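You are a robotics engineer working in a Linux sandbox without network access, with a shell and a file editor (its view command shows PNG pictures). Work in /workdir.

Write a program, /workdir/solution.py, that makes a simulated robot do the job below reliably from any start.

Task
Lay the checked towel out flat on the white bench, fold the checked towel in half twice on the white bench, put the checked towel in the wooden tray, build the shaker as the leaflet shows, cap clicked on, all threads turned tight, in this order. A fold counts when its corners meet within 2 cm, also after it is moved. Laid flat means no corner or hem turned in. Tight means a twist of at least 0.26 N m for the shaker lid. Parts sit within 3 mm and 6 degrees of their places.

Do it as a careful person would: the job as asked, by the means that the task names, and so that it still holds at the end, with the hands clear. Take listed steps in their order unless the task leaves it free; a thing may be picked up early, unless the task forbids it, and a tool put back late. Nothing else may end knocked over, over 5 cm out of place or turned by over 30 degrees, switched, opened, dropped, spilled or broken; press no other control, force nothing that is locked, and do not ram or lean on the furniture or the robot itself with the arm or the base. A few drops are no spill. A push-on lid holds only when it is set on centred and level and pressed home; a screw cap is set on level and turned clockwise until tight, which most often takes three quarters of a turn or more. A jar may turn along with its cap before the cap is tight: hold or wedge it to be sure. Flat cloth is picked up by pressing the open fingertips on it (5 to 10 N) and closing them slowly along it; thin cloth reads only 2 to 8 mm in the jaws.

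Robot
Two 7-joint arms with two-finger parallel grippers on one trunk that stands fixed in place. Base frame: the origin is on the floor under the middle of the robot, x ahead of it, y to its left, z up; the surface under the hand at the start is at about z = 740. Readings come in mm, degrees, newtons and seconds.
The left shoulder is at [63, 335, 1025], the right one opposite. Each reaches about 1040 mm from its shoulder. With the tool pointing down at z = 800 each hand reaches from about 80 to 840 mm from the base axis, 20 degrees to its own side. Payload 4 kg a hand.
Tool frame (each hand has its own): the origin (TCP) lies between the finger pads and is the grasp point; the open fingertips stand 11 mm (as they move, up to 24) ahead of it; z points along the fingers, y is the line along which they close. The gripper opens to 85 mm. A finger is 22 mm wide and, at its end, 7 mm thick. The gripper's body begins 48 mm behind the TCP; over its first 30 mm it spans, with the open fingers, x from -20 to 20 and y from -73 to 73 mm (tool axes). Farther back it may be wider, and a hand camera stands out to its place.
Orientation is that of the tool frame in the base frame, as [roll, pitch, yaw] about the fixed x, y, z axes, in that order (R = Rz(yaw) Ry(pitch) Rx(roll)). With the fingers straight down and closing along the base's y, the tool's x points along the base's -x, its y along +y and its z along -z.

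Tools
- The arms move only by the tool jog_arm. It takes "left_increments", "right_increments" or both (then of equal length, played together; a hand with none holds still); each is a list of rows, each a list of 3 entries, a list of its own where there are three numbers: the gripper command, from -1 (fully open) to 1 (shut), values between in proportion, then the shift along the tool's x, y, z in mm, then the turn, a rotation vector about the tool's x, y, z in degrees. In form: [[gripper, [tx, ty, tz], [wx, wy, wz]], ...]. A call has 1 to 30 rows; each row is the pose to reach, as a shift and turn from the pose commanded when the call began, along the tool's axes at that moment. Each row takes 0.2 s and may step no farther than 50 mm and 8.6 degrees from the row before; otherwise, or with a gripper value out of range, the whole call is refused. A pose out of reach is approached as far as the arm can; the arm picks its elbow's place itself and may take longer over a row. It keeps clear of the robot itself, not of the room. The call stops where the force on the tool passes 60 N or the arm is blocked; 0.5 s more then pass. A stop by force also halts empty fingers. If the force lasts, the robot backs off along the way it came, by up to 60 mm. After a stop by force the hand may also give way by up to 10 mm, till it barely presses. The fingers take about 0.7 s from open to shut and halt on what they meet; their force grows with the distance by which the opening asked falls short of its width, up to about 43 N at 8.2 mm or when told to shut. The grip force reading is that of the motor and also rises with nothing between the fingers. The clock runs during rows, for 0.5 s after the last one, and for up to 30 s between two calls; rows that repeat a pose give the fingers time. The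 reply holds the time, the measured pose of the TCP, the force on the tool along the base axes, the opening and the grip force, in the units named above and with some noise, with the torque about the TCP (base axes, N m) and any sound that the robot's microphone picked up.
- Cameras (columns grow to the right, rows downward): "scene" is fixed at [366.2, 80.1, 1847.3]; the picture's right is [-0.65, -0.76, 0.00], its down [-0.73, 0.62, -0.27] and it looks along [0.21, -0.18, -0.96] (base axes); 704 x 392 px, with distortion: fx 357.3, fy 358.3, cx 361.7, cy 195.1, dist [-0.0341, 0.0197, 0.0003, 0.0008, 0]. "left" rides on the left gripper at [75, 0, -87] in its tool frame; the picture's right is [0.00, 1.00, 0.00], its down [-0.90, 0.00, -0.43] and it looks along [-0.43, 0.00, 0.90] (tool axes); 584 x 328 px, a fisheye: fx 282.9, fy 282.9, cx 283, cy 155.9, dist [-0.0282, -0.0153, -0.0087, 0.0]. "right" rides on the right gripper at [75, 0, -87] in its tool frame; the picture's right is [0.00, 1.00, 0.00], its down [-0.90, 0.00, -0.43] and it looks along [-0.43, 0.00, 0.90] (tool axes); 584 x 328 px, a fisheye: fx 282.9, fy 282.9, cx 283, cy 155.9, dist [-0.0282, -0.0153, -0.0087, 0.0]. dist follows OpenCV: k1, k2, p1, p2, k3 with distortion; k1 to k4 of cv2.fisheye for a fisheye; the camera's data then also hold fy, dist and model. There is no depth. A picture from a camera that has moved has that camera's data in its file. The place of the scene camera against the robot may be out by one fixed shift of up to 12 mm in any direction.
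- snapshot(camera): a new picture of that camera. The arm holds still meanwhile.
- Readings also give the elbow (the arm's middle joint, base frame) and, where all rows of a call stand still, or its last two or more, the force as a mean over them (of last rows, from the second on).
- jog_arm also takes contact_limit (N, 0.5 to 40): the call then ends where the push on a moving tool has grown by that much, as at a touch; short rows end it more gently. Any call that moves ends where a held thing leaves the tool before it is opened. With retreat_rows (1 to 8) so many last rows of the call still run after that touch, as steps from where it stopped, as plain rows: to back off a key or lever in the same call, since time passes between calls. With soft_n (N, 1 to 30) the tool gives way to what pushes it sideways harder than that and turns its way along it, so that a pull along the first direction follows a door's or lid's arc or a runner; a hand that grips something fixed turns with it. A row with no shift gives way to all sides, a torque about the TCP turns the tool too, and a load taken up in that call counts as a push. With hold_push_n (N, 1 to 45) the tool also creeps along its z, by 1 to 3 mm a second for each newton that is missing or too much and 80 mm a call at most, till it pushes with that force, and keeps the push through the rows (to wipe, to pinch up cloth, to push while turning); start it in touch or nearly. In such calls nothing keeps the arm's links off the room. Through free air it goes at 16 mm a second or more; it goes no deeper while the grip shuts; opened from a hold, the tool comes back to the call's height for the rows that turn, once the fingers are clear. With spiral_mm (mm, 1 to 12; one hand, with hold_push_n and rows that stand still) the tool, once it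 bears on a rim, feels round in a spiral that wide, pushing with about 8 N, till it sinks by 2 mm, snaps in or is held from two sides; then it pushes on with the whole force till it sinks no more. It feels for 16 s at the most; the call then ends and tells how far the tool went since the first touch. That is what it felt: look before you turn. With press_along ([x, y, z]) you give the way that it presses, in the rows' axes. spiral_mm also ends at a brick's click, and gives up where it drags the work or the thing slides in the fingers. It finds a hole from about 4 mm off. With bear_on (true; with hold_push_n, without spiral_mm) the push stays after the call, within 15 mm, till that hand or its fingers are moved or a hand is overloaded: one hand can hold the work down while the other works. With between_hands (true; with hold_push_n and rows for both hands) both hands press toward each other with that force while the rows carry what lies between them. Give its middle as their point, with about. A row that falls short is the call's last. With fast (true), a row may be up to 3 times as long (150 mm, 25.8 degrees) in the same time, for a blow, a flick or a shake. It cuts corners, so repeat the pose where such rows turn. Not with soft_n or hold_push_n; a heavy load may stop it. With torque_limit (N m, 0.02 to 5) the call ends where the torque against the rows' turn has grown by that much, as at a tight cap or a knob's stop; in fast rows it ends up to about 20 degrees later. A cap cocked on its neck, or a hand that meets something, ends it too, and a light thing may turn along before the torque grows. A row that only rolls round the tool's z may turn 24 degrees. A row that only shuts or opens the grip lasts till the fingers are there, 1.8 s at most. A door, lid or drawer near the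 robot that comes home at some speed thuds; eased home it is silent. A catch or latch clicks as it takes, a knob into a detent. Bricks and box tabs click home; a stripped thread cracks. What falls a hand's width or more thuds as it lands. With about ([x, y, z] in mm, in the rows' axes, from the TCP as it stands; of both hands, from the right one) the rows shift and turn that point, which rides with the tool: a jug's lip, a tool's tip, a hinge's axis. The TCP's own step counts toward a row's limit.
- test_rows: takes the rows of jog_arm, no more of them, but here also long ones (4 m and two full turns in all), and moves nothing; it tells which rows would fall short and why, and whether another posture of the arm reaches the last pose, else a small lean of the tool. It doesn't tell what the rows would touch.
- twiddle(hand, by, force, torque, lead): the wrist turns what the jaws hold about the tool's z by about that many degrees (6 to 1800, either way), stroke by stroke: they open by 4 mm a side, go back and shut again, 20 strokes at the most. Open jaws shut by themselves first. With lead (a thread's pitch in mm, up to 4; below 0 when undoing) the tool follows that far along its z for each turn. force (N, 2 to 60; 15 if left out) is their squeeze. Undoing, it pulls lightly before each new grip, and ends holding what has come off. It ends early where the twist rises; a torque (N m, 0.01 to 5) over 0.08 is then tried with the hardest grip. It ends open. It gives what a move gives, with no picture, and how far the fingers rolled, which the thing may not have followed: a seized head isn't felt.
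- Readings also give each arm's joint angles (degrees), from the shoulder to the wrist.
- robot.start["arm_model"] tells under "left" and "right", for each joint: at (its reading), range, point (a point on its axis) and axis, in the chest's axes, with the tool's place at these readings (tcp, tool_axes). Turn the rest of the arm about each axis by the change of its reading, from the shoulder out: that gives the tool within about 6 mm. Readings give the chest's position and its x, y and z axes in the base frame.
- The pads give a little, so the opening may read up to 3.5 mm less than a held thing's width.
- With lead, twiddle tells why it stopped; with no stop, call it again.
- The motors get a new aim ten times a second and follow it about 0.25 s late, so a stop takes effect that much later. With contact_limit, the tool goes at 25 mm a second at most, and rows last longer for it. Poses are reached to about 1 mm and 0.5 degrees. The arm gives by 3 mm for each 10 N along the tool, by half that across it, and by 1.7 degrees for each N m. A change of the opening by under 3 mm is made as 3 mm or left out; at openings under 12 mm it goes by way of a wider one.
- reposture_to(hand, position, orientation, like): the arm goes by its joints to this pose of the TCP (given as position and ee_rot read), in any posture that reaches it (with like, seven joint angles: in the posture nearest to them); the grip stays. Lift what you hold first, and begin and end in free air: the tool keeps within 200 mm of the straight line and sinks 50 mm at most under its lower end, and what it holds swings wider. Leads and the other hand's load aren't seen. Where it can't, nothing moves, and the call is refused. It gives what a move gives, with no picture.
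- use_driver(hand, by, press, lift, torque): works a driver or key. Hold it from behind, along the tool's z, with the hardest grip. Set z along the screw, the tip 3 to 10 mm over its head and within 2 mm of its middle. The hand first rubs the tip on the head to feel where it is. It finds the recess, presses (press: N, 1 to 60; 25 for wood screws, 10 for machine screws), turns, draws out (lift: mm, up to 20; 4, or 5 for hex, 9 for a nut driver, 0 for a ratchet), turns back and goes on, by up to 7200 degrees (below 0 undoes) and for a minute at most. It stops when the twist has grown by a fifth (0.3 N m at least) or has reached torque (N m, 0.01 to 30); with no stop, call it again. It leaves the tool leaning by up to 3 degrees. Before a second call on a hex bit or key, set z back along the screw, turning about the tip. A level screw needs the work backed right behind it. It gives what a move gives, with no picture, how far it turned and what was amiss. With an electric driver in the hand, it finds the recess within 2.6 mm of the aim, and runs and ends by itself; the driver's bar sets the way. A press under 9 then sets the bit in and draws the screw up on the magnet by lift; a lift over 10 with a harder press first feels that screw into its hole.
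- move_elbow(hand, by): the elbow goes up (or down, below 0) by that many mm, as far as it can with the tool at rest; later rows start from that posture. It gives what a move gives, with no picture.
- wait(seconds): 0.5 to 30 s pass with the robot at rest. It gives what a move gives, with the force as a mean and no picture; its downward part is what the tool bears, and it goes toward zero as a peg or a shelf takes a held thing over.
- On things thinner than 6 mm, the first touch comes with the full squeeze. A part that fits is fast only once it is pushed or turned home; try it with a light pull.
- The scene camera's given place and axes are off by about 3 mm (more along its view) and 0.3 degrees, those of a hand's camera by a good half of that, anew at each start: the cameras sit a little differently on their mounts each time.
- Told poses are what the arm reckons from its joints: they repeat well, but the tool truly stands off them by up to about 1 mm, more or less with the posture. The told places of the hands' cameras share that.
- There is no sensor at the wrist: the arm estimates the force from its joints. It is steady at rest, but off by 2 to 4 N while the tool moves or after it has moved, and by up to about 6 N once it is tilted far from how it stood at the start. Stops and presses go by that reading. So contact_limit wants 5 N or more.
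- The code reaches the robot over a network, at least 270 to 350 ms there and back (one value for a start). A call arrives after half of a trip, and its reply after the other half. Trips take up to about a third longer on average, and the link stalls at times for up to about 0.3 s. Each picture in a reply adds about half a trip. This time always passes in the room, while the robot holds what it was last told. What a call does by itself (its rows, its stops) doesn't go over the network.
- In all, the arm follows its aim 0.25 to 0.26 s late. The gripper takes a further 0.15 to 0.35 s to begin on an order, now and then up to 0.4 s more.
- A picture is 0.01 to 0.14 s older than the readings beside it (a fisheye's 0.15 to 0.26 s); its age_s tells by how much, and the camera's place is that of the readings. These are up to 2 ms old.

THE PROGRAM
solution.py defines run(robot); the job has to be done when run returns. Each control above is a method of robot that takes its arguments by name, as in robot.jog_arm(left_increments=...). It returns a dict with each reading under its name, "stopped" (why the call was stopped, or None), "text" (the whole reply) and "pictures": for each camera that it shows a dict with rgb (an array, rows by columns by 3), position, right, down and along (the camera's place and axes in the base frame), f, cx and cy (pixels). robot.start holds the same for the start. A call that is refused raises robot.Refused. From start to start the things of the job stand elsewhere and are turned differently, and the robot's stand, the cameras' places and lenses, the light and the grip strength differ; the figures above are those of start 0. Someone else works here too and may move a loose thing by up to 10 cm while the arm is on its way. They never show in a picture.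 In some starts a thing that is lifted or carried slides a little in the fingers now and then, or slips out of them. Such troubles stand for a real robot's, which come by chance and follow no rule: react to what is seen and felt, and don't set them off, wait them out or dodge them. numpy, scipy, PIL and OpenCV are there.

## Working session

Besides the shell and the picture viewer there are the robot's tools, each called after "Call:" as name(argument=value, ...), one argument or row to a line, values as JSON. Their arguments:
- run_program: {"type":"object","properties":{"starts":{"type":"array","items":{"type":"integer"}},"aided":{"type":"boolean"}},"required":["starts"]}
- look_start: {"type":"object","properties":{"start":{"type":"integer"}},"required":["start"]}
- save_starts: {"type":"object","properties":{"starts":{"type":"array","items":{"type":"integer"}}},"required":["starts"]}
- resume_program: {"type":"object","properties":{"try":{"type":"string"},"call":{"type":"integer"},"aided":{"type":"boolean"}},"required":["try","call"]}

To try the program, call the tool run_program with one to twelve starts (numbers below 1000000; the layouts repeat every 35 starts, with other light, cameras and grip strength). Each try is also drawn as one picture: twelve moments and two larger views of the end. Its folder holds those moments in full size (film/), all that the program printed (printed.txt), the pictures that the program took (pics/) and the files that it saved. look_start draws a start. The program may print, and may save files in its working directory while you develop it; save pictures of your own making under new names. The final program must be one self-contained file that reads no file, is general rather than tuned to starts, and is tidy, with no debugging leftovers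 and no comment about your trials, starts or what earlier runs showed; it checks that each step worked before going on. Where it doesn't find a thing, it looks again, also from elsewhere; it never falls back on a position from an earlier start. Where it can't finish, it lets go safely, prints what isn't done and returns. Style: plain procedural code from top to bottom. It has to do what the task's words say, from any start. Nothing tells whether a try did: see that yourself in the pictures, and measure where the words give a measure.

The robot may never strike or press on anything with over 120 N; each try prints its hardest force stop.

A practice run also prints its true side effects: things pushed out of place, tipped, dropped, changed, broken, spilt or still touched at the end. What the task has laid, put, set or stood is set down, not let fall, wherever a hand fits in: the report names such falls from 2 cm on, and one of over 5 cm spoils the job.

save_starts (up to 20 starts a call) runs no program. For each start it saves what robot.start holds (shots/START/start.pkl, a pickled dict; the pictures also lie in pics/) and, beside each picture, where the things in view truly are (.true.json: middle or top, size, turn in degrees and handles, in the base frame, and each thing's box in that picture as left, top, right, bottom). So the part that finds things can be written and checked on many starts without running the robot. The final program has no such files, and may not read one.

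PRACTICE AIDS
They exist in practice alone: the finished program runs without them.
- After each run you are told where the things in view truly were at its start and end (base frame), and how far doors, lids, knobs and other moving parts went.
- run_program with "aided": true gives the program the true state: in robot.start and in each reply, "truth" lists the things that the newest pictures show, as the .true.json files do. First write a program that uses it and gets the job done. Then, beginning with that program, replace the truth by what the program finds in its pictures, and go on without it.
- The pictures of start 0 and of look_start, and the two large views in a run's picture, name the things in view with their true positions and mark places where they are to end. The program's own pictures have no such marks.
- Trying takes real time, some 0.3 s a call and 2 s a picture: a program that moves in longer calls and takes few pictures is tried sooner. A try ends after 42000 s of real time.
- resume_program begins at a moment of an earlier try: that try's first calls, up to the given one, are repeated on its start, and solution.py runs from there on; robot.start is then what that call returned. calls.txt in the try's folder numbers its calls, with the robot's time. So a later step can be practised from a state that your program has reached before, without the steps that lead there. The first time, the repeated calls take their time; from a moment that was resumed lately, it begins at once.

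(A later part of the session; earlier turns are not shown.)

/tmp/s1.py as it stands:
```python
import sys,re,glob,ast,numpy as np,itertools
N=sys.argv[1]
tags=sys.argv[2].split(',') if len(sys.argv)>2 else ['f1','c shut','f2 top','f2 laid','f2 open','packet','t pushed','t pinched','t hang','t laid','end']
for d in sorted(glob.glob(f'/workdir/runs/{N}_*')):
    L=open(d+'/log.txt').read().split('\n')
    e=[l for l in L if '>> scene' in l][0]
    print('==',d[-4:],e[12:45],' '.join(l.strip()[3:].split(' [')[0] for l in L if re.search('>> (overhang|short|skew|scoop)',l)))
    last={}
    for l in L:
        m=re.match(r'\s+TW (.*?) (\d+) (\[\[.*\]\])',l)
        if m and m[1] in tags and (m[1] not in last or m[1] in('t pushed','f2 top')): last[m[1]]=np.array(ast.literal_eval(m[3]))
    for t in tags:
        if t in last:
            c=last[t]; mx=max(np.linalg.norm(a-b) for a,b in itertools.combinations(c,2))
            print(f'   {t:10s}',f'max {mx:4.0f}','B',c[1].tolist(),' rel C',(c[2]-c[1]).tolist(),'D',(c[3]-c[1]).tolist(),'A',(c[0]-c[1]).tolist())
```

```bash
cd /workdir; ls /tmp/*.py | wc -l; ls runs/051_start1129/pics | wc -l; python3 /tmp/s1.py 051; awk '/STEP shaker/{f=1} f' runs/051_start1129/log.txt | grep ">>\|!!\|AT ring\|AT bottle\|AT strainer" | uniq | cut -c1-150 | awk '/AT/{k=$2; if(last[k]==$0) next; last[k]=$0} {print}' | head -120
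```

```text
92
160
== 1120  [540. -98.] 333.2 [780, 813] (ar overhang 2.4 scoop 4.5 short 22 short 21 overhang 4.5
   f1         max  321 B [319, -243, 741]  rel C [0, -8, 1] D [-7, 304, -4] A [-9, 313, -7]
   c shut     max  296 B [319, -241, 741]  rel C [-1, -5, 1] D [16, 288, 41] A [15, 288, 39]
   f2 top     max  238 B [349, -125, 741]  rel C [-2, -3, 1] D [11, 165, 168] A [9, 166, 168]
   f2 laid    max   49 B [347, -112, 741]  rel C [-1, -4, 1] D [20, 9, 43] A [18, 10, 44]
   f2 open    max   15 B [347, -112, 741]  rel C [-1, -4, 2] D [10, -10, 5] A [5, -4, 5]
   packet     max   15 B [347, -112, 741]  rel C [-1, -4, 2] D [10, -10, 5] A [5, -4, 5]
   t pushed   max   15 B [313, -109, 739]  rel C [-1, -4, 2] D [9, -10, 7] A [5, -4, 7]
   t pinched  max   10 B [322, -109, 767]  rel C [-1, -2, 3] D [5, -9, -1] A [1, -3, 4]
   t hang     max   12 B [725, 257, 1052]  rel C [2, -2, 3] D [6, -9, -4] A [4, -3, 2]
   t laid     max   11 B [493, 146, 777]  rel C [1, -2, 2] D [8, -8, -2] A [4, -3, 4]
   end        max   12 B [476, 138, 747]  rel C [0, 1, 2] D [10, -6, 4] A [3, 1, 4]
== 1121  [588. -98.] 380.8 [834, 802] (ar overhang 2.4 scoop 2.4 short 16 short 6 overhang 4.4
   f1         max  322 B [367, -242, 741]  rel C [0, -9, 1] D [-6, 305, -4] A [-7, 313, -7]
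   c shut     max  297 B [365, -237, 740]  rel C [-2, -5, 2] D [13, 289, 42] A [14, 289, 41]
   f2 top     max  232 B [381, -116, 741]  rel C [-1, -4, 2] D [20, 155, 168] A [21, 156, 168]
   f2 laid    max   46 B [380, -114, 741]  rel C [-2, -4, 2] D [9, 13, 42] A [10, 13, 43]
   f2 open    max    7 B [379, -114, 741]  rel C [-1, -4, 2] D [2, -6, 3] A [2, 0, 7]
   packet     max    7 B [379, -114, 741]  rel C [-1, -4, 2] D [2, -6, 3] A [2, 0, 7]
   t pushed   max    8 B [364, -111, 740]  rel C [-2, -4, 2] D [2, -6, 4] A [2, -1, 8]
   t pinched  max    9 B [372, -110, 760]  rel C [-2, -3, 4] D [-1, -7, 5] A [-1, -1, 7]
   t hang     max    8 B [755, 179, 1043]  rel C [-1, -3, 4] D [0, -7, 4] A [2, -2, 6]
   t laid     max   10 B [503, 176, 767]  rel C [-2, -4, 5] D [-1, -8, 6] A [0, -2, 8]
   end        max    8 B [490, 175, 747]  rel C [-2, -3, 2] D [-1, -6, 3] A [-2, 1, 6]
== 1122  [ 589. -194.] 380.6 [834, 842] ( overhang 2.4 scoop 2.4 short 18 short 8 overhang 4.8
   f1         max  322 B [367, -342, 741]  rel C [1, -7, 1] D [-8, 306, -2] A [-9, 315, -5]
   c shut     max  298 B [364, -335, 740]  rel C [-1, -2, 1] D [14, 292, 42] A [12, 293, 42]
   f2 top     max  233 B [381, -215, 741]  rel C [-1, -2, 2] D [20, 159, 167] A [17, 160, 168]
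   f2 laid    max   53 B [380, -215, 741]  rel C [0, -2, 2] D [11, 22, 46] A [8, 22, 47]
   f2 open    max    9 B [380, -214, 741]  rel C [0, -3, 2] D [2, -2, 3] A [0, 4, 7]
   packet     max    9 B [380, -214, 741]  rel C [0, -3, 2] D [2, -2, 3] A [0, 4, 7]
   t pushed   max    9 B [363, -212, 738]  rel C [-1, -3, 2] D [2, -2, 4] A [-1, 4, 8]
   t pinched  max    9 B [370, -210, 764]  rel C [0, -2, 3] D [2, -3, 4] A [-1, 3, 8]
   t hang     max    8 B [838, 94, 1046]  rel C [0, -2, 2] D [1, -3, 3] A [1, 3, 7]
   t laid     max    8 B [589, 89, 774]  rel C [0, -3, 2] D [1, -4, 2] A [1, 2, 8]
   end        max    9 B [572, 90, 747]  rel C [1, -2, 1] D [3, -4, 2] A [1, 4, 5]
== 1123  [ 591. -100.] 381.4 [826, 843] ( overhang 2.4 scoop 3.2 short 22 short 20 overhang 4.8
   f1         max  320 B [369, -249, 741]  rel C [1, -8, 1] D [-8, 306, -3] A [-9, 312, -5]
   c shut     max  301 B [369, -246, 741]  rel C [-2, -4, 1] D [13, 289, 41] A [19, 295, 31]
   f2 top     max  241 B [391, -121, 741]  rel C [-2, -4, 1] D [21, 161, 166] A [21, 172, 164]
   f2 laid    max   54 B [391, -98, 741]  rel C [-2, -4, 4] D [21, 4, 41] A [24, 12, 47]
   f2 open    max   21 B [389, -98, 741]  rel C [-2, -4, 1] D [11, -18, 3] A [3, -12, 2]
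   packet     max   21 B [389, -98, 741]  rel C [-2, -4, 1] D [11, -18, 3] A [3, -12, 2]
   t pushed   max   22 B [365, -108, 739]  rel C [-2, -4, 2] D [12, -18, 6] A [3, -13, 5]
   t pinched  max   21 B [373, -108, 761]  rel C [-3, -4, 5] D [5, -20, -3] A [0, -16, 7]
   t hang     max   22 B [741, 190, 1043]  rel C [0, -4, 5] D [7, -20, -5] A [7, -15, 6]
   t laid     max   21 B [495, 131, 771]  rel C [-1, -4, 4] D [5, -20, -5] A [3, -15, 6]
   end        max   24 B [480, 127, 747]  rel C [-2, -2, 2] D [16, -18, 3] A [6, -12, 3]
== 1124  [539. -99.] 330.5 [768, 809] (ar overhang 2.6 scoop 1.9 short 20 short 9 overhang 4.5
   f1         max  322 B [316, -241, 741]  rel C [2, -7, 1] D [-6, 306, -5] A [-7, 315, -8]
   c shut     max  294 B [310, -230, 735]  rel C [1, -6, 1] D [15, 281, 49] A [17, 283, 52]
   f2 top     max  239 B [330, -120, 741]  rel C [1, -7, 0] D [19, 159, 166] A [20, 160, 170]
   f2 laid    max   51 B [330, -122, 741]  rel C [1, -7, 0] D [12, 11, 42] A [13, 9, 47]
   f2 open    max   12 B [329, -121, 741]  rel C [2, -7, 0] D [8, -8, 3] A [3, -6, 3]
   packet     max   12 B [329, -121, 741]  rel C [2, -7, 0] D [8, -8, 3] A [3, -6, 3]
   t pushed   max   12 B [308, -116, 738]  rel C [2, -7, 1] D [7, -9, 5] A [3, -6, 5]
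   t pinched  max   11 B [317, -112, 770]  rel C [1, -7, 0] D [4, -10, -1] A [0, -6, 6]
   t hang     max   11 B [742, 253, 1055]  rel C [3, -7, -2] D [4, -10, -3] A [4, -6, 5]
   t laid     max    9 B [500, 161, 779]  rel C [2, -6, 0] D [5, -8, -1] A [1, -5, 7]
   end        max    8 B [482, 154, 747]  rel C [3, -4, 1] D [5, -5, 3] A [-2, -1, 4]
== 1125  [ 590. -146.] 381.7 [825, 849] ( overhang 2.3 scoop 2.3 short 22 short 11 overhang 4.8
   f1         max  321 B [367, -292, 741]  rel C [2, -9, 1] D [-7, 305, -6] A [-7, 312, -9]
   c shut     max  297 B [367, -290, 741]  rel C [-2, -4, 1] D [5, 290, 40] A [6, 289, 37]
   f2 top     max  238 B [393, -176, 741]  rel C [-2, -4, 2] D [2, 168, 167] A [3, 169, 165]
   f2 laid    max   45 B [392, -169, 741]  rel C [-2, -4, 2] D [2, 14, 42] A [3, 15, 42]
   f2 open    max   12 B [392, -169, 741]  rel C [-3, -4, 2] D [-6, -6, 3] A [-4, 2, 11]
   packet     max   12 B [392, -169, 741]  rel C [-3, -4, 2] D [-6, -6, 3] A [-4, 2, 11]
   t pushed   max   11 B [366, -164, 741]  rel C [-2, -4, 1] D [-5, -6, 3] A [-4, 2, 10]
   t pinched  max   16 B [374, -164, 759]  rel C [-4, -1, 6] D [-7, -4, 12] A [-6, 4, 14]
   t hang     max   16 B [706, 138, 1044]  rel C [0, -1, 8] D [1, -3, 14] A [2, 5, 15]
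   t laid     max   16 B [455, 85, 767]  rel C [-3, -2, 7] D [-4, -4, 13] A [-4, 4, 15]
   end        max   12 B [441, 83, 747]  rel C [-4, -2, 2] D [-8, -4, 3] A [-9, 6, 6]
== 1126  [ 543. -103.] 330.9 [772, 813] ( overhang 2.9 scoop 2.4 short 18 short 10 overhang 4.5
   f1         max  321 B [319, -242, 741]  rel C [1, -10, 0] D [-10, 304, -6] A [-9, 311, -10]
   c shut     max  294 B [316, -236, 741]  rel C [-1, -8, 1] D [8, 281, 46] A [14, 282, 46]
   f2 top     max  240 B [329, -124, 741]  rel C [-1, -8, 1] D [19, 159, 169] A [24, 160, 171]
   f2 laid    max   49 B [328, -128, 741]  rel C [0, -9, 1] D [10, 6, 43] A [14, 4, 46]
   f2 open    max   17 B [328, -127, 741]  rel C [-1, -8, 1] D [4, -14, 3] A [5, -13, 9]
   packet     max   17 B [328, -127, 741]  rel C [-1, -8, 1] D [4, -14, 3] A [5, -13, 9]
   t pushed   max   17 B [309, -123, 737]  rel C [0, -8, 2] D [3, -14, 5] A [3, -13, 11]
   t pinched  max   15 B [316, -120, 768]  rel C [-1, -7, 2] D [1, -15, 2] A [1, -13, 4]
   t hang     max   15 B [727, 222, 1054]  rel C [0, -7, 1] D [1, -15, 0] A [3, -14, 1]
   t laid     max   16 B [471, 193, 778]  rel C [0, -8, 2] D [1, -16, 1] A [2, -14, 3]
   end        max   10 B [453, 188, 747]  rel C [-1, -3, 2] D [0, -10, 3] A [-2, -6, 7]
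== 1127  [541. -98.] 333.2 [766, 782] (ar overhang 3.2 scoop 2.3 short 18 short 6 overhang 4.4
   f1         max  323 B [318, -237, 741]  rel C [2, -10, 0] D [-6, 304, -5] A [-7, 313, -8]
   c shut     max  296 B [315, -232, 740]  rel C [1, -9, 0] D [10, 282, 45] A [14, 283, 46]
   f2 top     max  238 B [333, -118, 741]  rel C [1, -8, 0] D [15, 157, 167] A [17, 158, 170]
   f2 laid    max   48 B [333, -125, 741]  rel C [1, -8, 1] D [6, 11, 42] A [8, 10, 45]
   f2 open    max   14 B [332, -123, 741]  rel C [2, -8, 1] D [0, -9, 4] A [4, -6, 12]
   packet     max   14 B [332, -123, 741]  rel C [2, -8, 1] D [0, -9, 4] A [4, -6, 12]
   t pushed   max   15 B [315, -118, 739]  rel C [1, -9, 1] D [-1, -10, 5] A [3, -6, 13]
   t pinched  max   10 B [322, -116, 765]  rel C [-1, -7, 2] D [-1, -9, 4] A [1, -7, 4]
   t hang     max   10 B [787, 138, 1045]  rel C [-3, -7, 1] D [-4, -9, 3] A [-1, -7, 3]
   t laid     max   10 B [544, 207, 775]  rel C [-2, -7, 1] D [-3, -9, 4] A [-1, -8, 4]
   end        max   13 B [528, 214, 747]  rel C [-1, -8, 0] D [-3, -11, 4] A [0, -9, 9]
== 1128  [590. -97.] 382.2 [828, 803] (ar overhang 2.4 scoop 2.4 short 14 short 10 overhang 4.8
   f1         max  322 B [367, -241, 741]  rel C [3, -7, 0] D [-5, 305, -5] A [-7, 315, -8]
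   c shut     max  295 B [363, -235, 740]  rel C [-1, -2, 2] D [15, 289, 43] A [16, 290, 43]
   f2 top     max  232 B [379, -117, 741]  rel C [-1, -3, 2] D [22, 157, 167] A [22, 158, 168]
   f2 laid    max   47 B [378, -121, 741]  rel C [-1, -2, 2] D [9, 14, 41] A [9, 13, 44]
   f2 open    max    7 B [377, -119, 741]  rel C [0, -3, 2] D [3, -6, 3] A [2, -2, 5]
   packet     max    7 B [377, -119, 741]  rel C [0, -3, 2] D [3, -6, 3] A [2, -2, 5]
   t pushed   max    7 B [364, -117, 741]  rel C [0, -2, 1] D [3, -5, 4] A [2, -2, 5]
   t pinched  max    8 B [372, -114, 763]  rel C [-1, -2, 3] D [0, -6, 5] A [-1, -2, 7]
   t hang     max    8 B [748, 194, 1047]  rel C [0, -3, 3] D [1, -7, 3] A [2, -3, 6]
   t laid     max    8 B [495, 196, 773]  rel C [-1, -2, 3] D [0, -7, 4] A [0, -3, 7]
   end        max    7 B [478, 196, 747]  rel C [1, -1, 1] D [0, -5, 3] A [-1, 2, 5]
== 1129  [ 488. -197.] 280.5 [702, 693] ( overhang 3.1 scoop 2.4 short 22 short 11 overhang 5.1
   f1         max  322 B [267, -341, 741]  rel C [1, -9, 1] D [-6, 303, -6] A [-5, 313, -10]
   c shut     max  298 B [267, -339, 741]  rel C [0, -7, 1] D [7, 286, 36] A [10, 289, 38]
   f2 top     max  237 B [287, -220, 741]  rel C [0, -7, 1] D [12, 161, 161] A [13, 162, 166]
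   f2 laid    max   50 B [286, -218, 741]  rel C [0, -7, 1] D [8, 21, 37] A [10, 18, 43]
   f2 open    max   14 B [286, -218, 741]  rel C [0, -7, 2] D [3, -1, 5] A [3, 3, 11]
   packet     max   14 B [286, -218, 741]  rel C [0, -7, 2] D [3, -1, 5] A [3, 3, 11]
   t pushed   max   14 B [264, -214, 740]  rel C [-1, -7, 1] D [2, -1, 5] A [2, 3, 11]
   t pinched  max   11 B [274, -212, 762]  rel C [0, -6, 3] D [1, -1, 6] A [-1, 3, 10]
   t hang     max   11 B [639, 110, 1044]  rel C [1, -6, 3] D [3, -1, 5] A [4, 3, 8]
   t laid     max   11 B [383, 78, 769]  rel C [0, -6, 3] D [3, -1, 5] A [1, 3, 10]
   end        max   11 B [368, 76, 747]  rel C [0, -5, 2] D [2, -1, 4] A [-3, 5, 6]
== 1130  [491. -95.] 280.6 [731, 681] (ar overhang 2.4 scoop 2.4 short 20 short 10 overhang 4.8
   f1         max  322 B [265, -243, 741]  rel C [2, -7, 0] D [-4, 306, -6] A [-6, 315, -9]
   c shut     max  297 B [263, -239, 739]  rel C [-2, -3, 1] D [9, 290, 39] A [10, 291, 39]
   f2 top     max  231 B [280, -115, 741]  rel C [-1, -3, 2] D [15, 158, 164] A [15, 159, 166]
   f2 laid    max   46 B [279, -103, 741]  rel C [-1, -3, 2] D [10, 15, 40] A [10, 15, 42]
   f2 open    max   11 B [279, -103, 741]  rel C [-1, -3, 2] D [1, -1, 5] A [0, 6, 8]
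   packet     max   11 B [279, -103, 741]  rel C [-1, -3, 2] D [1, -1, 5] A [0, 6, 8]
   t pushed   max   12 B [261, -109, 738]  rel C [-1, -3, 2] D [1, -1, 7] A [-1, 5, 11]
   t pinched  max   14 B [275, -107, 765]  rel C [-2, -1, 5] D [-2, -2, 10] A [-4, 5, 13]
   t hang     max   14 B [706, 280, 1047]  rel C [2, -1, 5] D [4, -1, 9] A [2, 6, 13]
   t laid     max   15 B [486, 149, 772]  rel C [0, -3, 5] D [-1, -3, 9] A [-4, 4, 14]
   end        max   10 B [473, 140, 747]  rel C [0, -2, 2] D [-1, -3, 4] A [-8, 4, 5]
== 1131  [ 491. -202.] 282.0 [721, 713] ( overhang 2.4 scoop 4.4 short 22 short 20 overhang 4.0
   f1         max  320 B [268, -353, 740]  rel C [2, -7, 3] D [-8, 305, -1] A [-8, 313, -6]
   c shut     max  296 B [268, -351, 739]  rel C [-2, -3, 4] D [8, 290, 46] A [13, 290, 43]
   f2 top     max  237 B [289, -227, 741]  rel C [-1, -3, 1] D [10, 163, 168] A [14, 164, 168]
   f2 laid    max   49 B [288, -220, 741]  rel C [-2, -3, 1] D [6, 15, 44] A [10, 15, 45]
   f2 open    max   11 B [288, -220, 741]  rel C [-2, -3, 1] D [-1, -7, 2] A [3, -3, 10]
   packet     max   11 B [288, -220, 741]  rel C [-2, -3, 1] D [-1, -7, 2] A [3, -3, 10]
   t pushed   max   12 B [268, -227, 740]  rel C [-2, -3, 1] D [0, -6, 3] A [3, -3, 11]
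   t pinched  max   14 B [278, -224, 759]  rel C [-3, -3, 5] D [-4, -7, 7] A [5, -3, 13]
   t hang     max   15 B [746, 76, 1043]  rel C [-1, -2, 6] D [2, -7, 10] A [10, -2, 11]
   t laid     max   15 B [500, 23, 764]  rel C [-2, -3, 5] D [-3, -7, 8] A [6, -2, 14]
   end        max    8 B [490, 20, 747]  rel C [2, -3, 1] D [1, -8, 2] A [0, -2, 7]
    >> STEP shaker 321.9
   AT bottle [601.0, -507.0, 823.0] 0 33.0 [748.0, 898.0]
   AT strainer [469.0, -415.0, 767.0] 0 -90.0 [748.0, 787.0]
   AT ring [468.0, -499.0, 752.0] 0 -90.0 [748.0, 756.0]
    >> seen strainer [ 471. -416.] 1.9
    >> seen ball [ 379. -416.] 2.0
    >> seen ring [ 456. -501.] 2.4
    >> seen lid [ 372. -501.] 1.9
    >> seen cap [ 554. -415.] 2.0
    >> seen bottle (array([ 601.92899764, -510.19992044,  817.        ]), 0, 0)
    >> close bottle (array([ 599.31778848, -507.8778853 ,  817.        ]), 0, 0)
   AT bottle [530.0, -201.0, 815.0] 0 33.0 [740.0, 890.0]
    >> close bottle (array([ 532.64810852, -202.25484141,  817.        ]), 0, 0)
    >> close ball [ 378.8 -416.7] 2.2
    >> touch ball 30 True 748.3
    >> got ball 37.7
    !! heard: thud
   AT strainer [470.0, -415.0, 767.0] 0 -90.0 [748.0, 787.0]
    >> close strainer [ 470.  -416.4] 1.8
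    >> touch strainer 40 True 750.4
    >> got strainer 9.2
    >> seat strainer 878.8 [-0.1 -0.1]
   AT strainer [531.0, -200.0, 888.0] 0 -95.0 [868.0, 907.0]
    !! the right tool went since the first touch: [4.7, -1.9, -0.6]
    >> seat strainer 878.3 [ 4.6 -1.9]
   AT bottle [533.0, -201.0, 816.0] 1 34.0 [740.0, 891.0]
   AT strainer [535.0, -202.0, 888.0] 1 -90.0 [868.0, 908.0]
    !! the right tool went since the first touch: [5.0, 1.6, -0.6]
    >> seat strainer 877.7 [9.7 0.1]
   AT bottle [536.0, -200.0, 816.0] 2 34.0 [740.0, 893.0]
   AT strainer [540.0, -200.0, 889.0] 2 -88.0 [868.0, 909.0]
   AT strainer [640.0, -295.0, 759.0] 0 -89.0 [740.0, 779.0]
    >> close strainer [ 642.9 -295.5] 2.0
    >> touch strainer 0 True 742.2
    >> got strainer 9.2
    >> seat strainer 893.4 [ 1.  -0.6]
   AT bottle [536.0, -200.0, 816.0] 2 34.0 [740.0, 892.0]
   AT strainer [529.0, -200.0, 911.0] 3 -89.0 [890.0, 932.0]
    !! the right tool went since the first touch: [6.8, 1.6, -5.7]
    >> seat strainer 885.8 [8.7 1.1]
   AT bottle [535.0, -200.0, 815.0] 1 34.0 [740.0, 891.0]
   AT strainer [533.0, -199.0, 905.0] 23 -86.0 [877.0, 933.0]
    !! the right tool went since the first touch: [2.5, 0.2, -5.3]
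    >> seat strainer 876.5 [11.7  0.8]
   AT strainer [537.0, -199.0, 896.0] 21 -88.0 [869.0, 924.0]
   AT strainer [536.0, -200.0, 888.0] 1 -73.0 [868.0, 908.0]
    >> bias [ 7.6 -1.1] 1.7
   AT bottle [534.0, -200.0, 815.0] 1 34.0 [740.0, 891.0]
    >> close ring [ 455.5 -500.5] 2.8
    >> touch ring 0 True 748.3
    >> got ring 59.8
    >> hooked [1.1, -0.5, 0.9]
    >> seat ring 883.4 [ 0.8 -0.6]
   AT strainer [535.0, -199.0, 888.0] 1 -74.0 [868.0, 908.0]
   AT ring [542.0, -198.0, 895.0] 30 -81.0 [869.0, 921.0]
   AT bottle [535.0, -200.0, 815.0] 1 34.0 [740.0, 891.0]
   AT strainer [535.0, -199.0, 888.0] 1 -75.0 [868.0, 908.0]
   AT ring [654.0, -292.0, 744.0] 0 -79.0 [740.0, 748.0]
    >> close ring [ 643.5 -295.9] 2.3
    >> touch ring 0 True 743.3
    >> got ring 0.0
   AT ring [591.0, -285.0, 744.0] 0 -103.0 [740.0, 748.0]
    >> close ring [ 582.7 -284.1] 2.2
    >> step aside -82.84625929856998
   AT bottle [452.0, -200.0, 815.0] 1 34.0 [740.0, 891.0]
   AT strainer [452.0, -199.0, 888.0] 1 -75.0 [868.0, 908.0]
    >> close ring [ 581.5 -283.7] 2.1
    >> touch ring -40 True 740.4
    >> got ring 59.5
    >> hooked [-0.3, -1.2, 1.4]
    >> seat ring 883.2 [0.9 1.2]
   AT bottle [452.0, -199.0, 815.0] 1 34.0 [740.0, 891.0]
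   AT strainer [453.0, -199.0, 888.0] 1 -74.0 [868.0, 908.0]
   AT ring [453.0, -193.0, 895.0] 41 -66.0 [858.0, 933.0]
   AT strainer [453.0, -198.0, 888.0] 1 -74.0 [868.0, 908.0]
   AT ring [564.0, -285.0, 744.0] 0 -54.0 [740.0, 748.0]
    >> close ring [ 556.3 -293.5] 2.3
    >> touch ring 10 True 740.5
    >> got ring 59.8
    >> hooked [-0.5, 1.2, 1.0]
    >> seat ring 886.2 [ 1.7 -1.5]
   AT bottle [452.0, -200.0, 815.0] 1 34.0 [740.0, 891.0]
   AT strainer [452.0, -200.0, 888.0] 1 -79.0 [868.0, 907.0]
   AT ring [458.0, -195.0, 897.0] 30 -65.0 [867.0, 926.0]
   AT bottle [452.0, -199.0, 815.0] 1 34.0 [740.0, 891.0]
   AT strainer [452.0, -199.0, 888.0] 1 -79.0 [868.0, 908.0]
   AT ring [567.0, -287.0, 744.0] 0 -62.0 [740.0, 748.0]
    >> close ring [ 558.5 -294.8] 2.3
    >> touch ring 0 True 743.2
    >> got ring 59.5
    >> hooked [-1.3, 0.0, 6.5]
    >> seat ring 885.1 [0.2 2.7]
   AT strainer [453.0, -198.0, 888.0] 1 -113.0 [868.0, 908.0]
   AT ring [455.0, -190.0, 895.0] 31 -62.0 [864.0, 926.0]
   AT bottle [453.0, -199.0, 815.0] 1 34.0 [740.0, 891.0]
   AT strainer [454.0, -198.0, 888.0] 1 -112.0 [868.0, 908.0]
   AT ring [568.0, -289.0, 744.0] 0 -54.0 [740.0, 748.0]
    >> close ring [ 560.6 -297.7] 2.3
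    >> touch ring 10 True 740.6
    >> got ring 59.8
    >> hooked [-0.2, -0.2, 6.2]
    >> seat ring 882.6 [-0.2 -2.1]
   AT bottle [452.0, -200.0, 815.0] 1 34.0 [740.0, 891.0]
   AT strainer [453.0, -200.0, 888.0] 1 -111.0 [868.0, 908.0]
   AT ring [453.0, -195.0, 896.0] 42 -65.0 [859.0, 933.0]
   AT strainer [454.0, -200.0, 888.0] 1 -110.0 [868.0, 908.0]
   AT ring [567.0, -287.0, 744.0] 0 -59.0 [740.0, 748.0]
    >> close ring [ 558.  -294.9] 2.3
    >> touch ring 0 True 740.4
    >> got ring 59.2
    >> hooked [-0.2, -0.6, 4.4]
    >> seat ring 886.9 [-0.2 -0.7]
   AT ring [455.0, -193.0, 896.0] 22 -59.0 [873.0, 919.0]
   AT bottle [453.0, -200.0, 815.0] 1 34.0 [740.0, 891.0]
   AT ring [567.0, -287.0, 744.0] 0 -56.0 [740.0, 748.0]
    >> close ring [ 559.3 -295.9] 2.4
    >> touch ring 10 True 740.3
    >> got ring 59.8
    >> hooked [-0.7, -0.2, 3.0]
    >> seat ring 882.9 [0.5 0. ]
```

```bash
cd /workdir; awk '/STEP shaker/{f=1} f' runs/051_start1129/log.txt | grep " l \[" | cut -c1-130 | tail -12; grep -h -A12 ">> seat strainer" runs/0[345]*_start*/log.txt | grep ">> seat strainer\|AT strainer" | paste -s -d' ' | sed 's/>> seat strainer/\n/g' | awk '{print $1}' | sort -n | awk '{printf "%s ",$1}'; echo; for p in ring lid cap; do echo $p; grep -h ">> seat $p" runs/0[345]*_start*/log.txt | awk '{print $4}' | sort -n | awk '{printf "%d ",$1}' | tr ' ' '\n' | uniq -c | awk '{printf "%s:%s ",$2,$1}'; echo; done; grep -h ">> bias" runs/0[345]*_start*/log.txt | sed 's/.*bias//' | tr '\n' ';'
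```

```text
139 t 323.7 l [530.7, 179.1, 999.6] [180, 0, -90] F [-0.2, 0.2, 0.3] gap 85.3 0.0 q [14, 28, -6, 79, 3, 74, 70] el [250, 289, 1398
156 t 359.9 l [531.1, -9.5, 929.6] [-180, 60, 95] F [0.1, 3.1, 1.1] gap 85.3 0.0 q [8, 41, -1, 105, -82, 57, -41] el [333, 295, 13
157 t 362.4 l [524.1, -125.6, 844.4] [-180, 60, 95] F [0.2, 2.8, 0.6] gap 85.3 0.0 q [19, 53, -7, 100, -98, 46, -30] el [381, 226,
158 t 364.4 l [529.9, -194.2, 802.3] [-180, 60, 95] F [1.0, 4.5, 1.7] gap 85.3 0.1 q [25, 61, -8, 91, -103, 42, -30] el [395, 181,
159 t 366.6 l [529.8, -193.8, 802.8] [-180, 60, 95] F [1.4, 4.4, 1.3] gap 58.1 25.1 q [25, 61, -8, 91, -103, 42, -30] el [395, 181
242 t 579.0 l [451.3, -193.1, 803.0] [-179, 59, 96] F [1.4, 3.5, 0.8] gap 58.1 24.0 q [29, 57, -9, 105, -119, 42, -15] el [371, 16
366 t 866.7 l [452.5, -191.8, 802.8] [-179, 59, 97] F [0.8, 3.3, 0.9] gap 84.0 0.0 q [28, 57, -9, 105, -119, 43, -14] el [372, 167
367 t 868.5 l [447.2, -131.5, 869.4] [-179, 59, 97] F [1.3, 2.1, 0.6] gap 84.0 0.1 q [22, 46, -10, 114, -110, 44, -20] el [343, 22
 869.2 869.4 869.5 869.6 869.6 869.6 869.8 869.8 869.9 869.9 869.9 869.9 869.9 869.9 870.0 870.0 870.0 870.0 870.1 870.1 870.1 870.1 870.1 870.2 870.2 870.2 870.2 870.2 870.3 870.3 870.3 870.3 870.3 870.3 870.3 870.4 870.4 870.4 870.4 870.4 870.4 870.4 870.4 870.5 870.5 870.5 870.5 870.5 870.5 870.5 870.5 870.5 870.5 870.5 870.6 870.6 870.6 870.6 870.7 870.7 870.7 870.8 870.8 870.8 870.8 870.8 870.8 870.9 870.9 870.9 871.0 871.0 871.1 871.1 871.4 871.4 871.4 872.7 874.4 874.5 876.5 877.7 878.3 878.8 885.8 892.3 893.4 
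ring
863:12 864:56 865:10 866:1 867:1 869:1 872:1 873:3 878:1 879:1 881:1 882:7 883:6 884:1 885:2 886:4 888:1 889:1 891:3 892:3 
lid
877:1 879:1 880:1 881:8 882:43 883:22 884:3 885:2 886:2 887:1 888:2 891:3 892:3 
cap
891:1 896:1 897:43 898:24 899:2 911:1 912:1 
 [2.1 0.1] 1.8; [2.8 0.7] 2.1; [1.1 0.2] 1.8; [1.  1.8] 1.8; [3.6 1.8] 1.8; [ 1.3 -0.1] 1.8; [ 2.4 -0.6] 1.4; [0.2 0.2] 1.8; [ 1.4 -0.4] 1.7; [ 1.9 -0.4] 1.4; [ 3.3 -0.4] 1.3; [-0.2 -0.4] 1.6; [1.9 1.8] 1.8; [1.4 0.5] 2.4; [ 1.4 -0.6] 1.4; [2.9 2.1] 1.6; [ 3.1 -4.5] 1.6; [ 1.9 -0.9] 2.0; [2.8 1.2] 2.2; [-1.   1.5] 1.6; [2.7 0.8] 1.6; [0.1 1.2] 2.0; [2.  0.7] 1.5; [ 1.6 -1.6] 1.6; [1.3 2.8] 1.8; [1.9 1.4] 1.3; [3.  2.6] 1.6; [ 2.  -0.4] 1.8; [1.  0.2] 1.9; [2.5 0.5] 1.4; [ 0.6 -0.4] 2.2; [1.5 0.3] 1.8; [-0.   2.1] 1.9; [ 2.7 -0.2] 1.4; [-0.6  1.6] 1.6; [2.3 1.2] 1.8; [0.8 1.6] 1.7; [ 0.5 -1. ] 1.8; [ 0.3 -1.9] 1.9; [2.3 1.3] 1.7; [2.  1.5] 2.3; [ 2.2 -0.3] 1.8; [1.7 1.1] 2.4; [1.4 0.3] 2.0; [-0.5 -0.8] 2.1; [1.6 0. ] 1.7; [2.1 0.3] 1.5; [ 0.5 -1.3] 1.5; [ 1.5 -0.3] 1.6; [1.7 1.1] 1.6; [0.3 0.9] 1.6; [2.8 1.7] 2.2; [2.3 1. ] 2.1; [ 3.7 -1.1] 1.5; [0.2 1.4] 1.8; [1.5 1.9] 1.5; [ 3.1 -0.9] 1.6; [-0.8  4.2] 1.2; [1.3 0.2] 1.7; [2.4 0.2] 1.7; [1.6 0.1] 0.9; [2.6 0.9] 1.8; [-0.   1.1] 2.0; [ 1.9 -1. ] 2.0; [2.8 0.1] 2.1; [2.  0.1] 2.1; [1.7 0.3] 1.8; [ 2.5 -1.2] 1.6; [ 0.1 -1.8] 2.0; [-0.2  0.3] 1.4; [-0.1 -0.2] 1.9; [2.6 0.4] 1.5; [-0.3  1.7] 2.0; [1.9 0.4] 1.5; [0.2 1.1] 1.8; [ 3.1 -0.5] 1.7; [1.5 0.3] 1.7; [ 1.7 -0.3] 1.9; [ 7.6 -1.1] 1.7; [ 1.3 -0.3] 2.0; [0.4 1.3] 1.3;
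```

```bash
cd /workdir; awk '/STEP shaker/{f=1} f' runs/051_start1129/log.txt | grep -v "AT \|LF \|TR \|TW " | sed 's/ q \[.*el \[[^]]*\]//' | cut -c1-170 | awk '/close strainer/{f=1} f' | sed -n 1,34p
```

```text
174 snap right 84.7 close strainer
    >> close strainer [ 470.  -416.4] 1.8
175 t 402.2 r [470.0, -416.1, 940.2] [180, 0, 40] F [1.5, -0.1, -0.8] gap 84.7 0.0 grasp/swing 
176 t 403.7 r [470.1, -416.4, 821.6] [-180, 0, 40] F [2.1, 0.7, 0.0] gap 24.1 0.1 fit/grasp 
177 t 407.2 r [470.3, -416.1, 796.0] [-180, 0, 40] F [1.5, 0.1, 1.0] gap 24.1 0.2 grasp/sink stopped in row 13 (right hand): the force on the tool changed by as much as w
    >> touch strainer 40 True 750.4
178 t 408.5 r [469.5, -416.4, 797.7] [-180, 0, 40] F [0.7, -0.7, -2.3] gap 24.1 0.1 fit/grasp 
179 t 410.1 r [470.0, -416.7, 798.2] [-180, 0, 40] F [1.5, -0.3, -1.3] gap 9.2 24.6 grasp/jaws 
    >> got strainer 9.2
180 t 414.3 r [530.0, -200.3, 971.6] [-180, 0, 40] F [0.6, -0.6, -1.2] gap 9.2 24.5 fit/bring 
181 t 419.5 r [530.4, -200.4, 926.6] [-180, 0, 40] F [1.7, -1.0, 0.0] gap 9.2 24.8 seat/sink stopped in row 22 (right hand): the force on the tool changed by as much as w
    >> seat strainer 878.8 [-0.1 -0.1]
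182 snap right 9.2 seat strainer
183 t 437.5 r [535.1, -202.3, 926.0] [-180, 0, 40] F [-5.1, 4.7, 6.2] gap 9.2 25.1 seat/bear 
    !! the right tool went since the first touch: [4.7, -1.9, -0.6]
184 t 439.1 r [535.1, -202.2, 926.1] [-180, 0, 40] F [1.7, 0.7, -1.3] gap 9.2 24.7 seat/sink stopped in row 3 (right hand): the force on the tool changed by as much as wa
    >> seat strainer 878.3 [ 4.6 -1.9]
185 snap right 9.2 seat strainer
186 t 457.1 r [540.4, -200.3, 925.5] [-179, 0, 40] F [-7.1, 2.4, 8.2] gap 9.2 24.5 seat/bear 
    !! the right tool went since the first touch: [5.0, 1.6, -0.6]
187 t 458.7 r [540.2, -200.2, 925.5] [-179, 0, 40] F [0.9, 0.6, -1.4] gap 9.2 24.3 seat/sink stopped in row 3 (right hand): the force on the tool changed by as much as wa
    >> seat strainer 877.7 [9.7 0.1]
188 snap right 9.2 seat strainer
189 t 460.5 r [540.4, -200.4, 977.7] [-179, 0, 40] F [1.3, -0.6, -1.7] gap 9.2 24.7 fit/rise 
190 t 463.8 r [640.3, -295.5, 808.1] [-179, 0, 40] F [1.1, -0.7, 0.1] gap 9.2 25.0 set_down/bring 
191 t 466.4 r [641.3, -295.0, 796.5] [-179, 0, 40] F [1.8, -1.1, 0.1] gap 9.2 24.9 set_down/sink stopped in row 9 (right hand): the force on the tool changed by as much a
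192 t 467.8 r [640.4, -295.0, 796.7] [-179, 0, 40] F [0.1, -1.2, -1.8] gap 23.5 0.1 set_down/jaws 
193 t 469.7 r [641.2, -295.4, 930.1] [-179, 0, 40] F [0.6, -0.6, -1.4] gap 23.5 0.1 set_down/rise 
194 t 470.8 r [641.0, -294.9, 969.5] [-179, 0, 40] F [2.4, 0.8, -2.2] gap 23.5 0.1 locate/fly 
195 t 473.8 r [640.4, -294.8, 970.3] [180, 0, 0] F [1.5, 0.7, -0.1] gap 23.5 0.0 fly/swing 
196 t 475.4 r [640.7, -295.1, 929.4] [-180, 0, 0] F [1.7, 0.3, -0.9] gap 85.3 0.1 locate/fly 
197 snap right 85.3 close strainer
    >> close strainer [ 642.9 -295.5] 2.0
198 t 478.0 r [642.3, -295.7, 821.9] [180, 0, 0] F [1.8, 2.7, -2.0] gap 24.1 0.0 fit/grasp 
```

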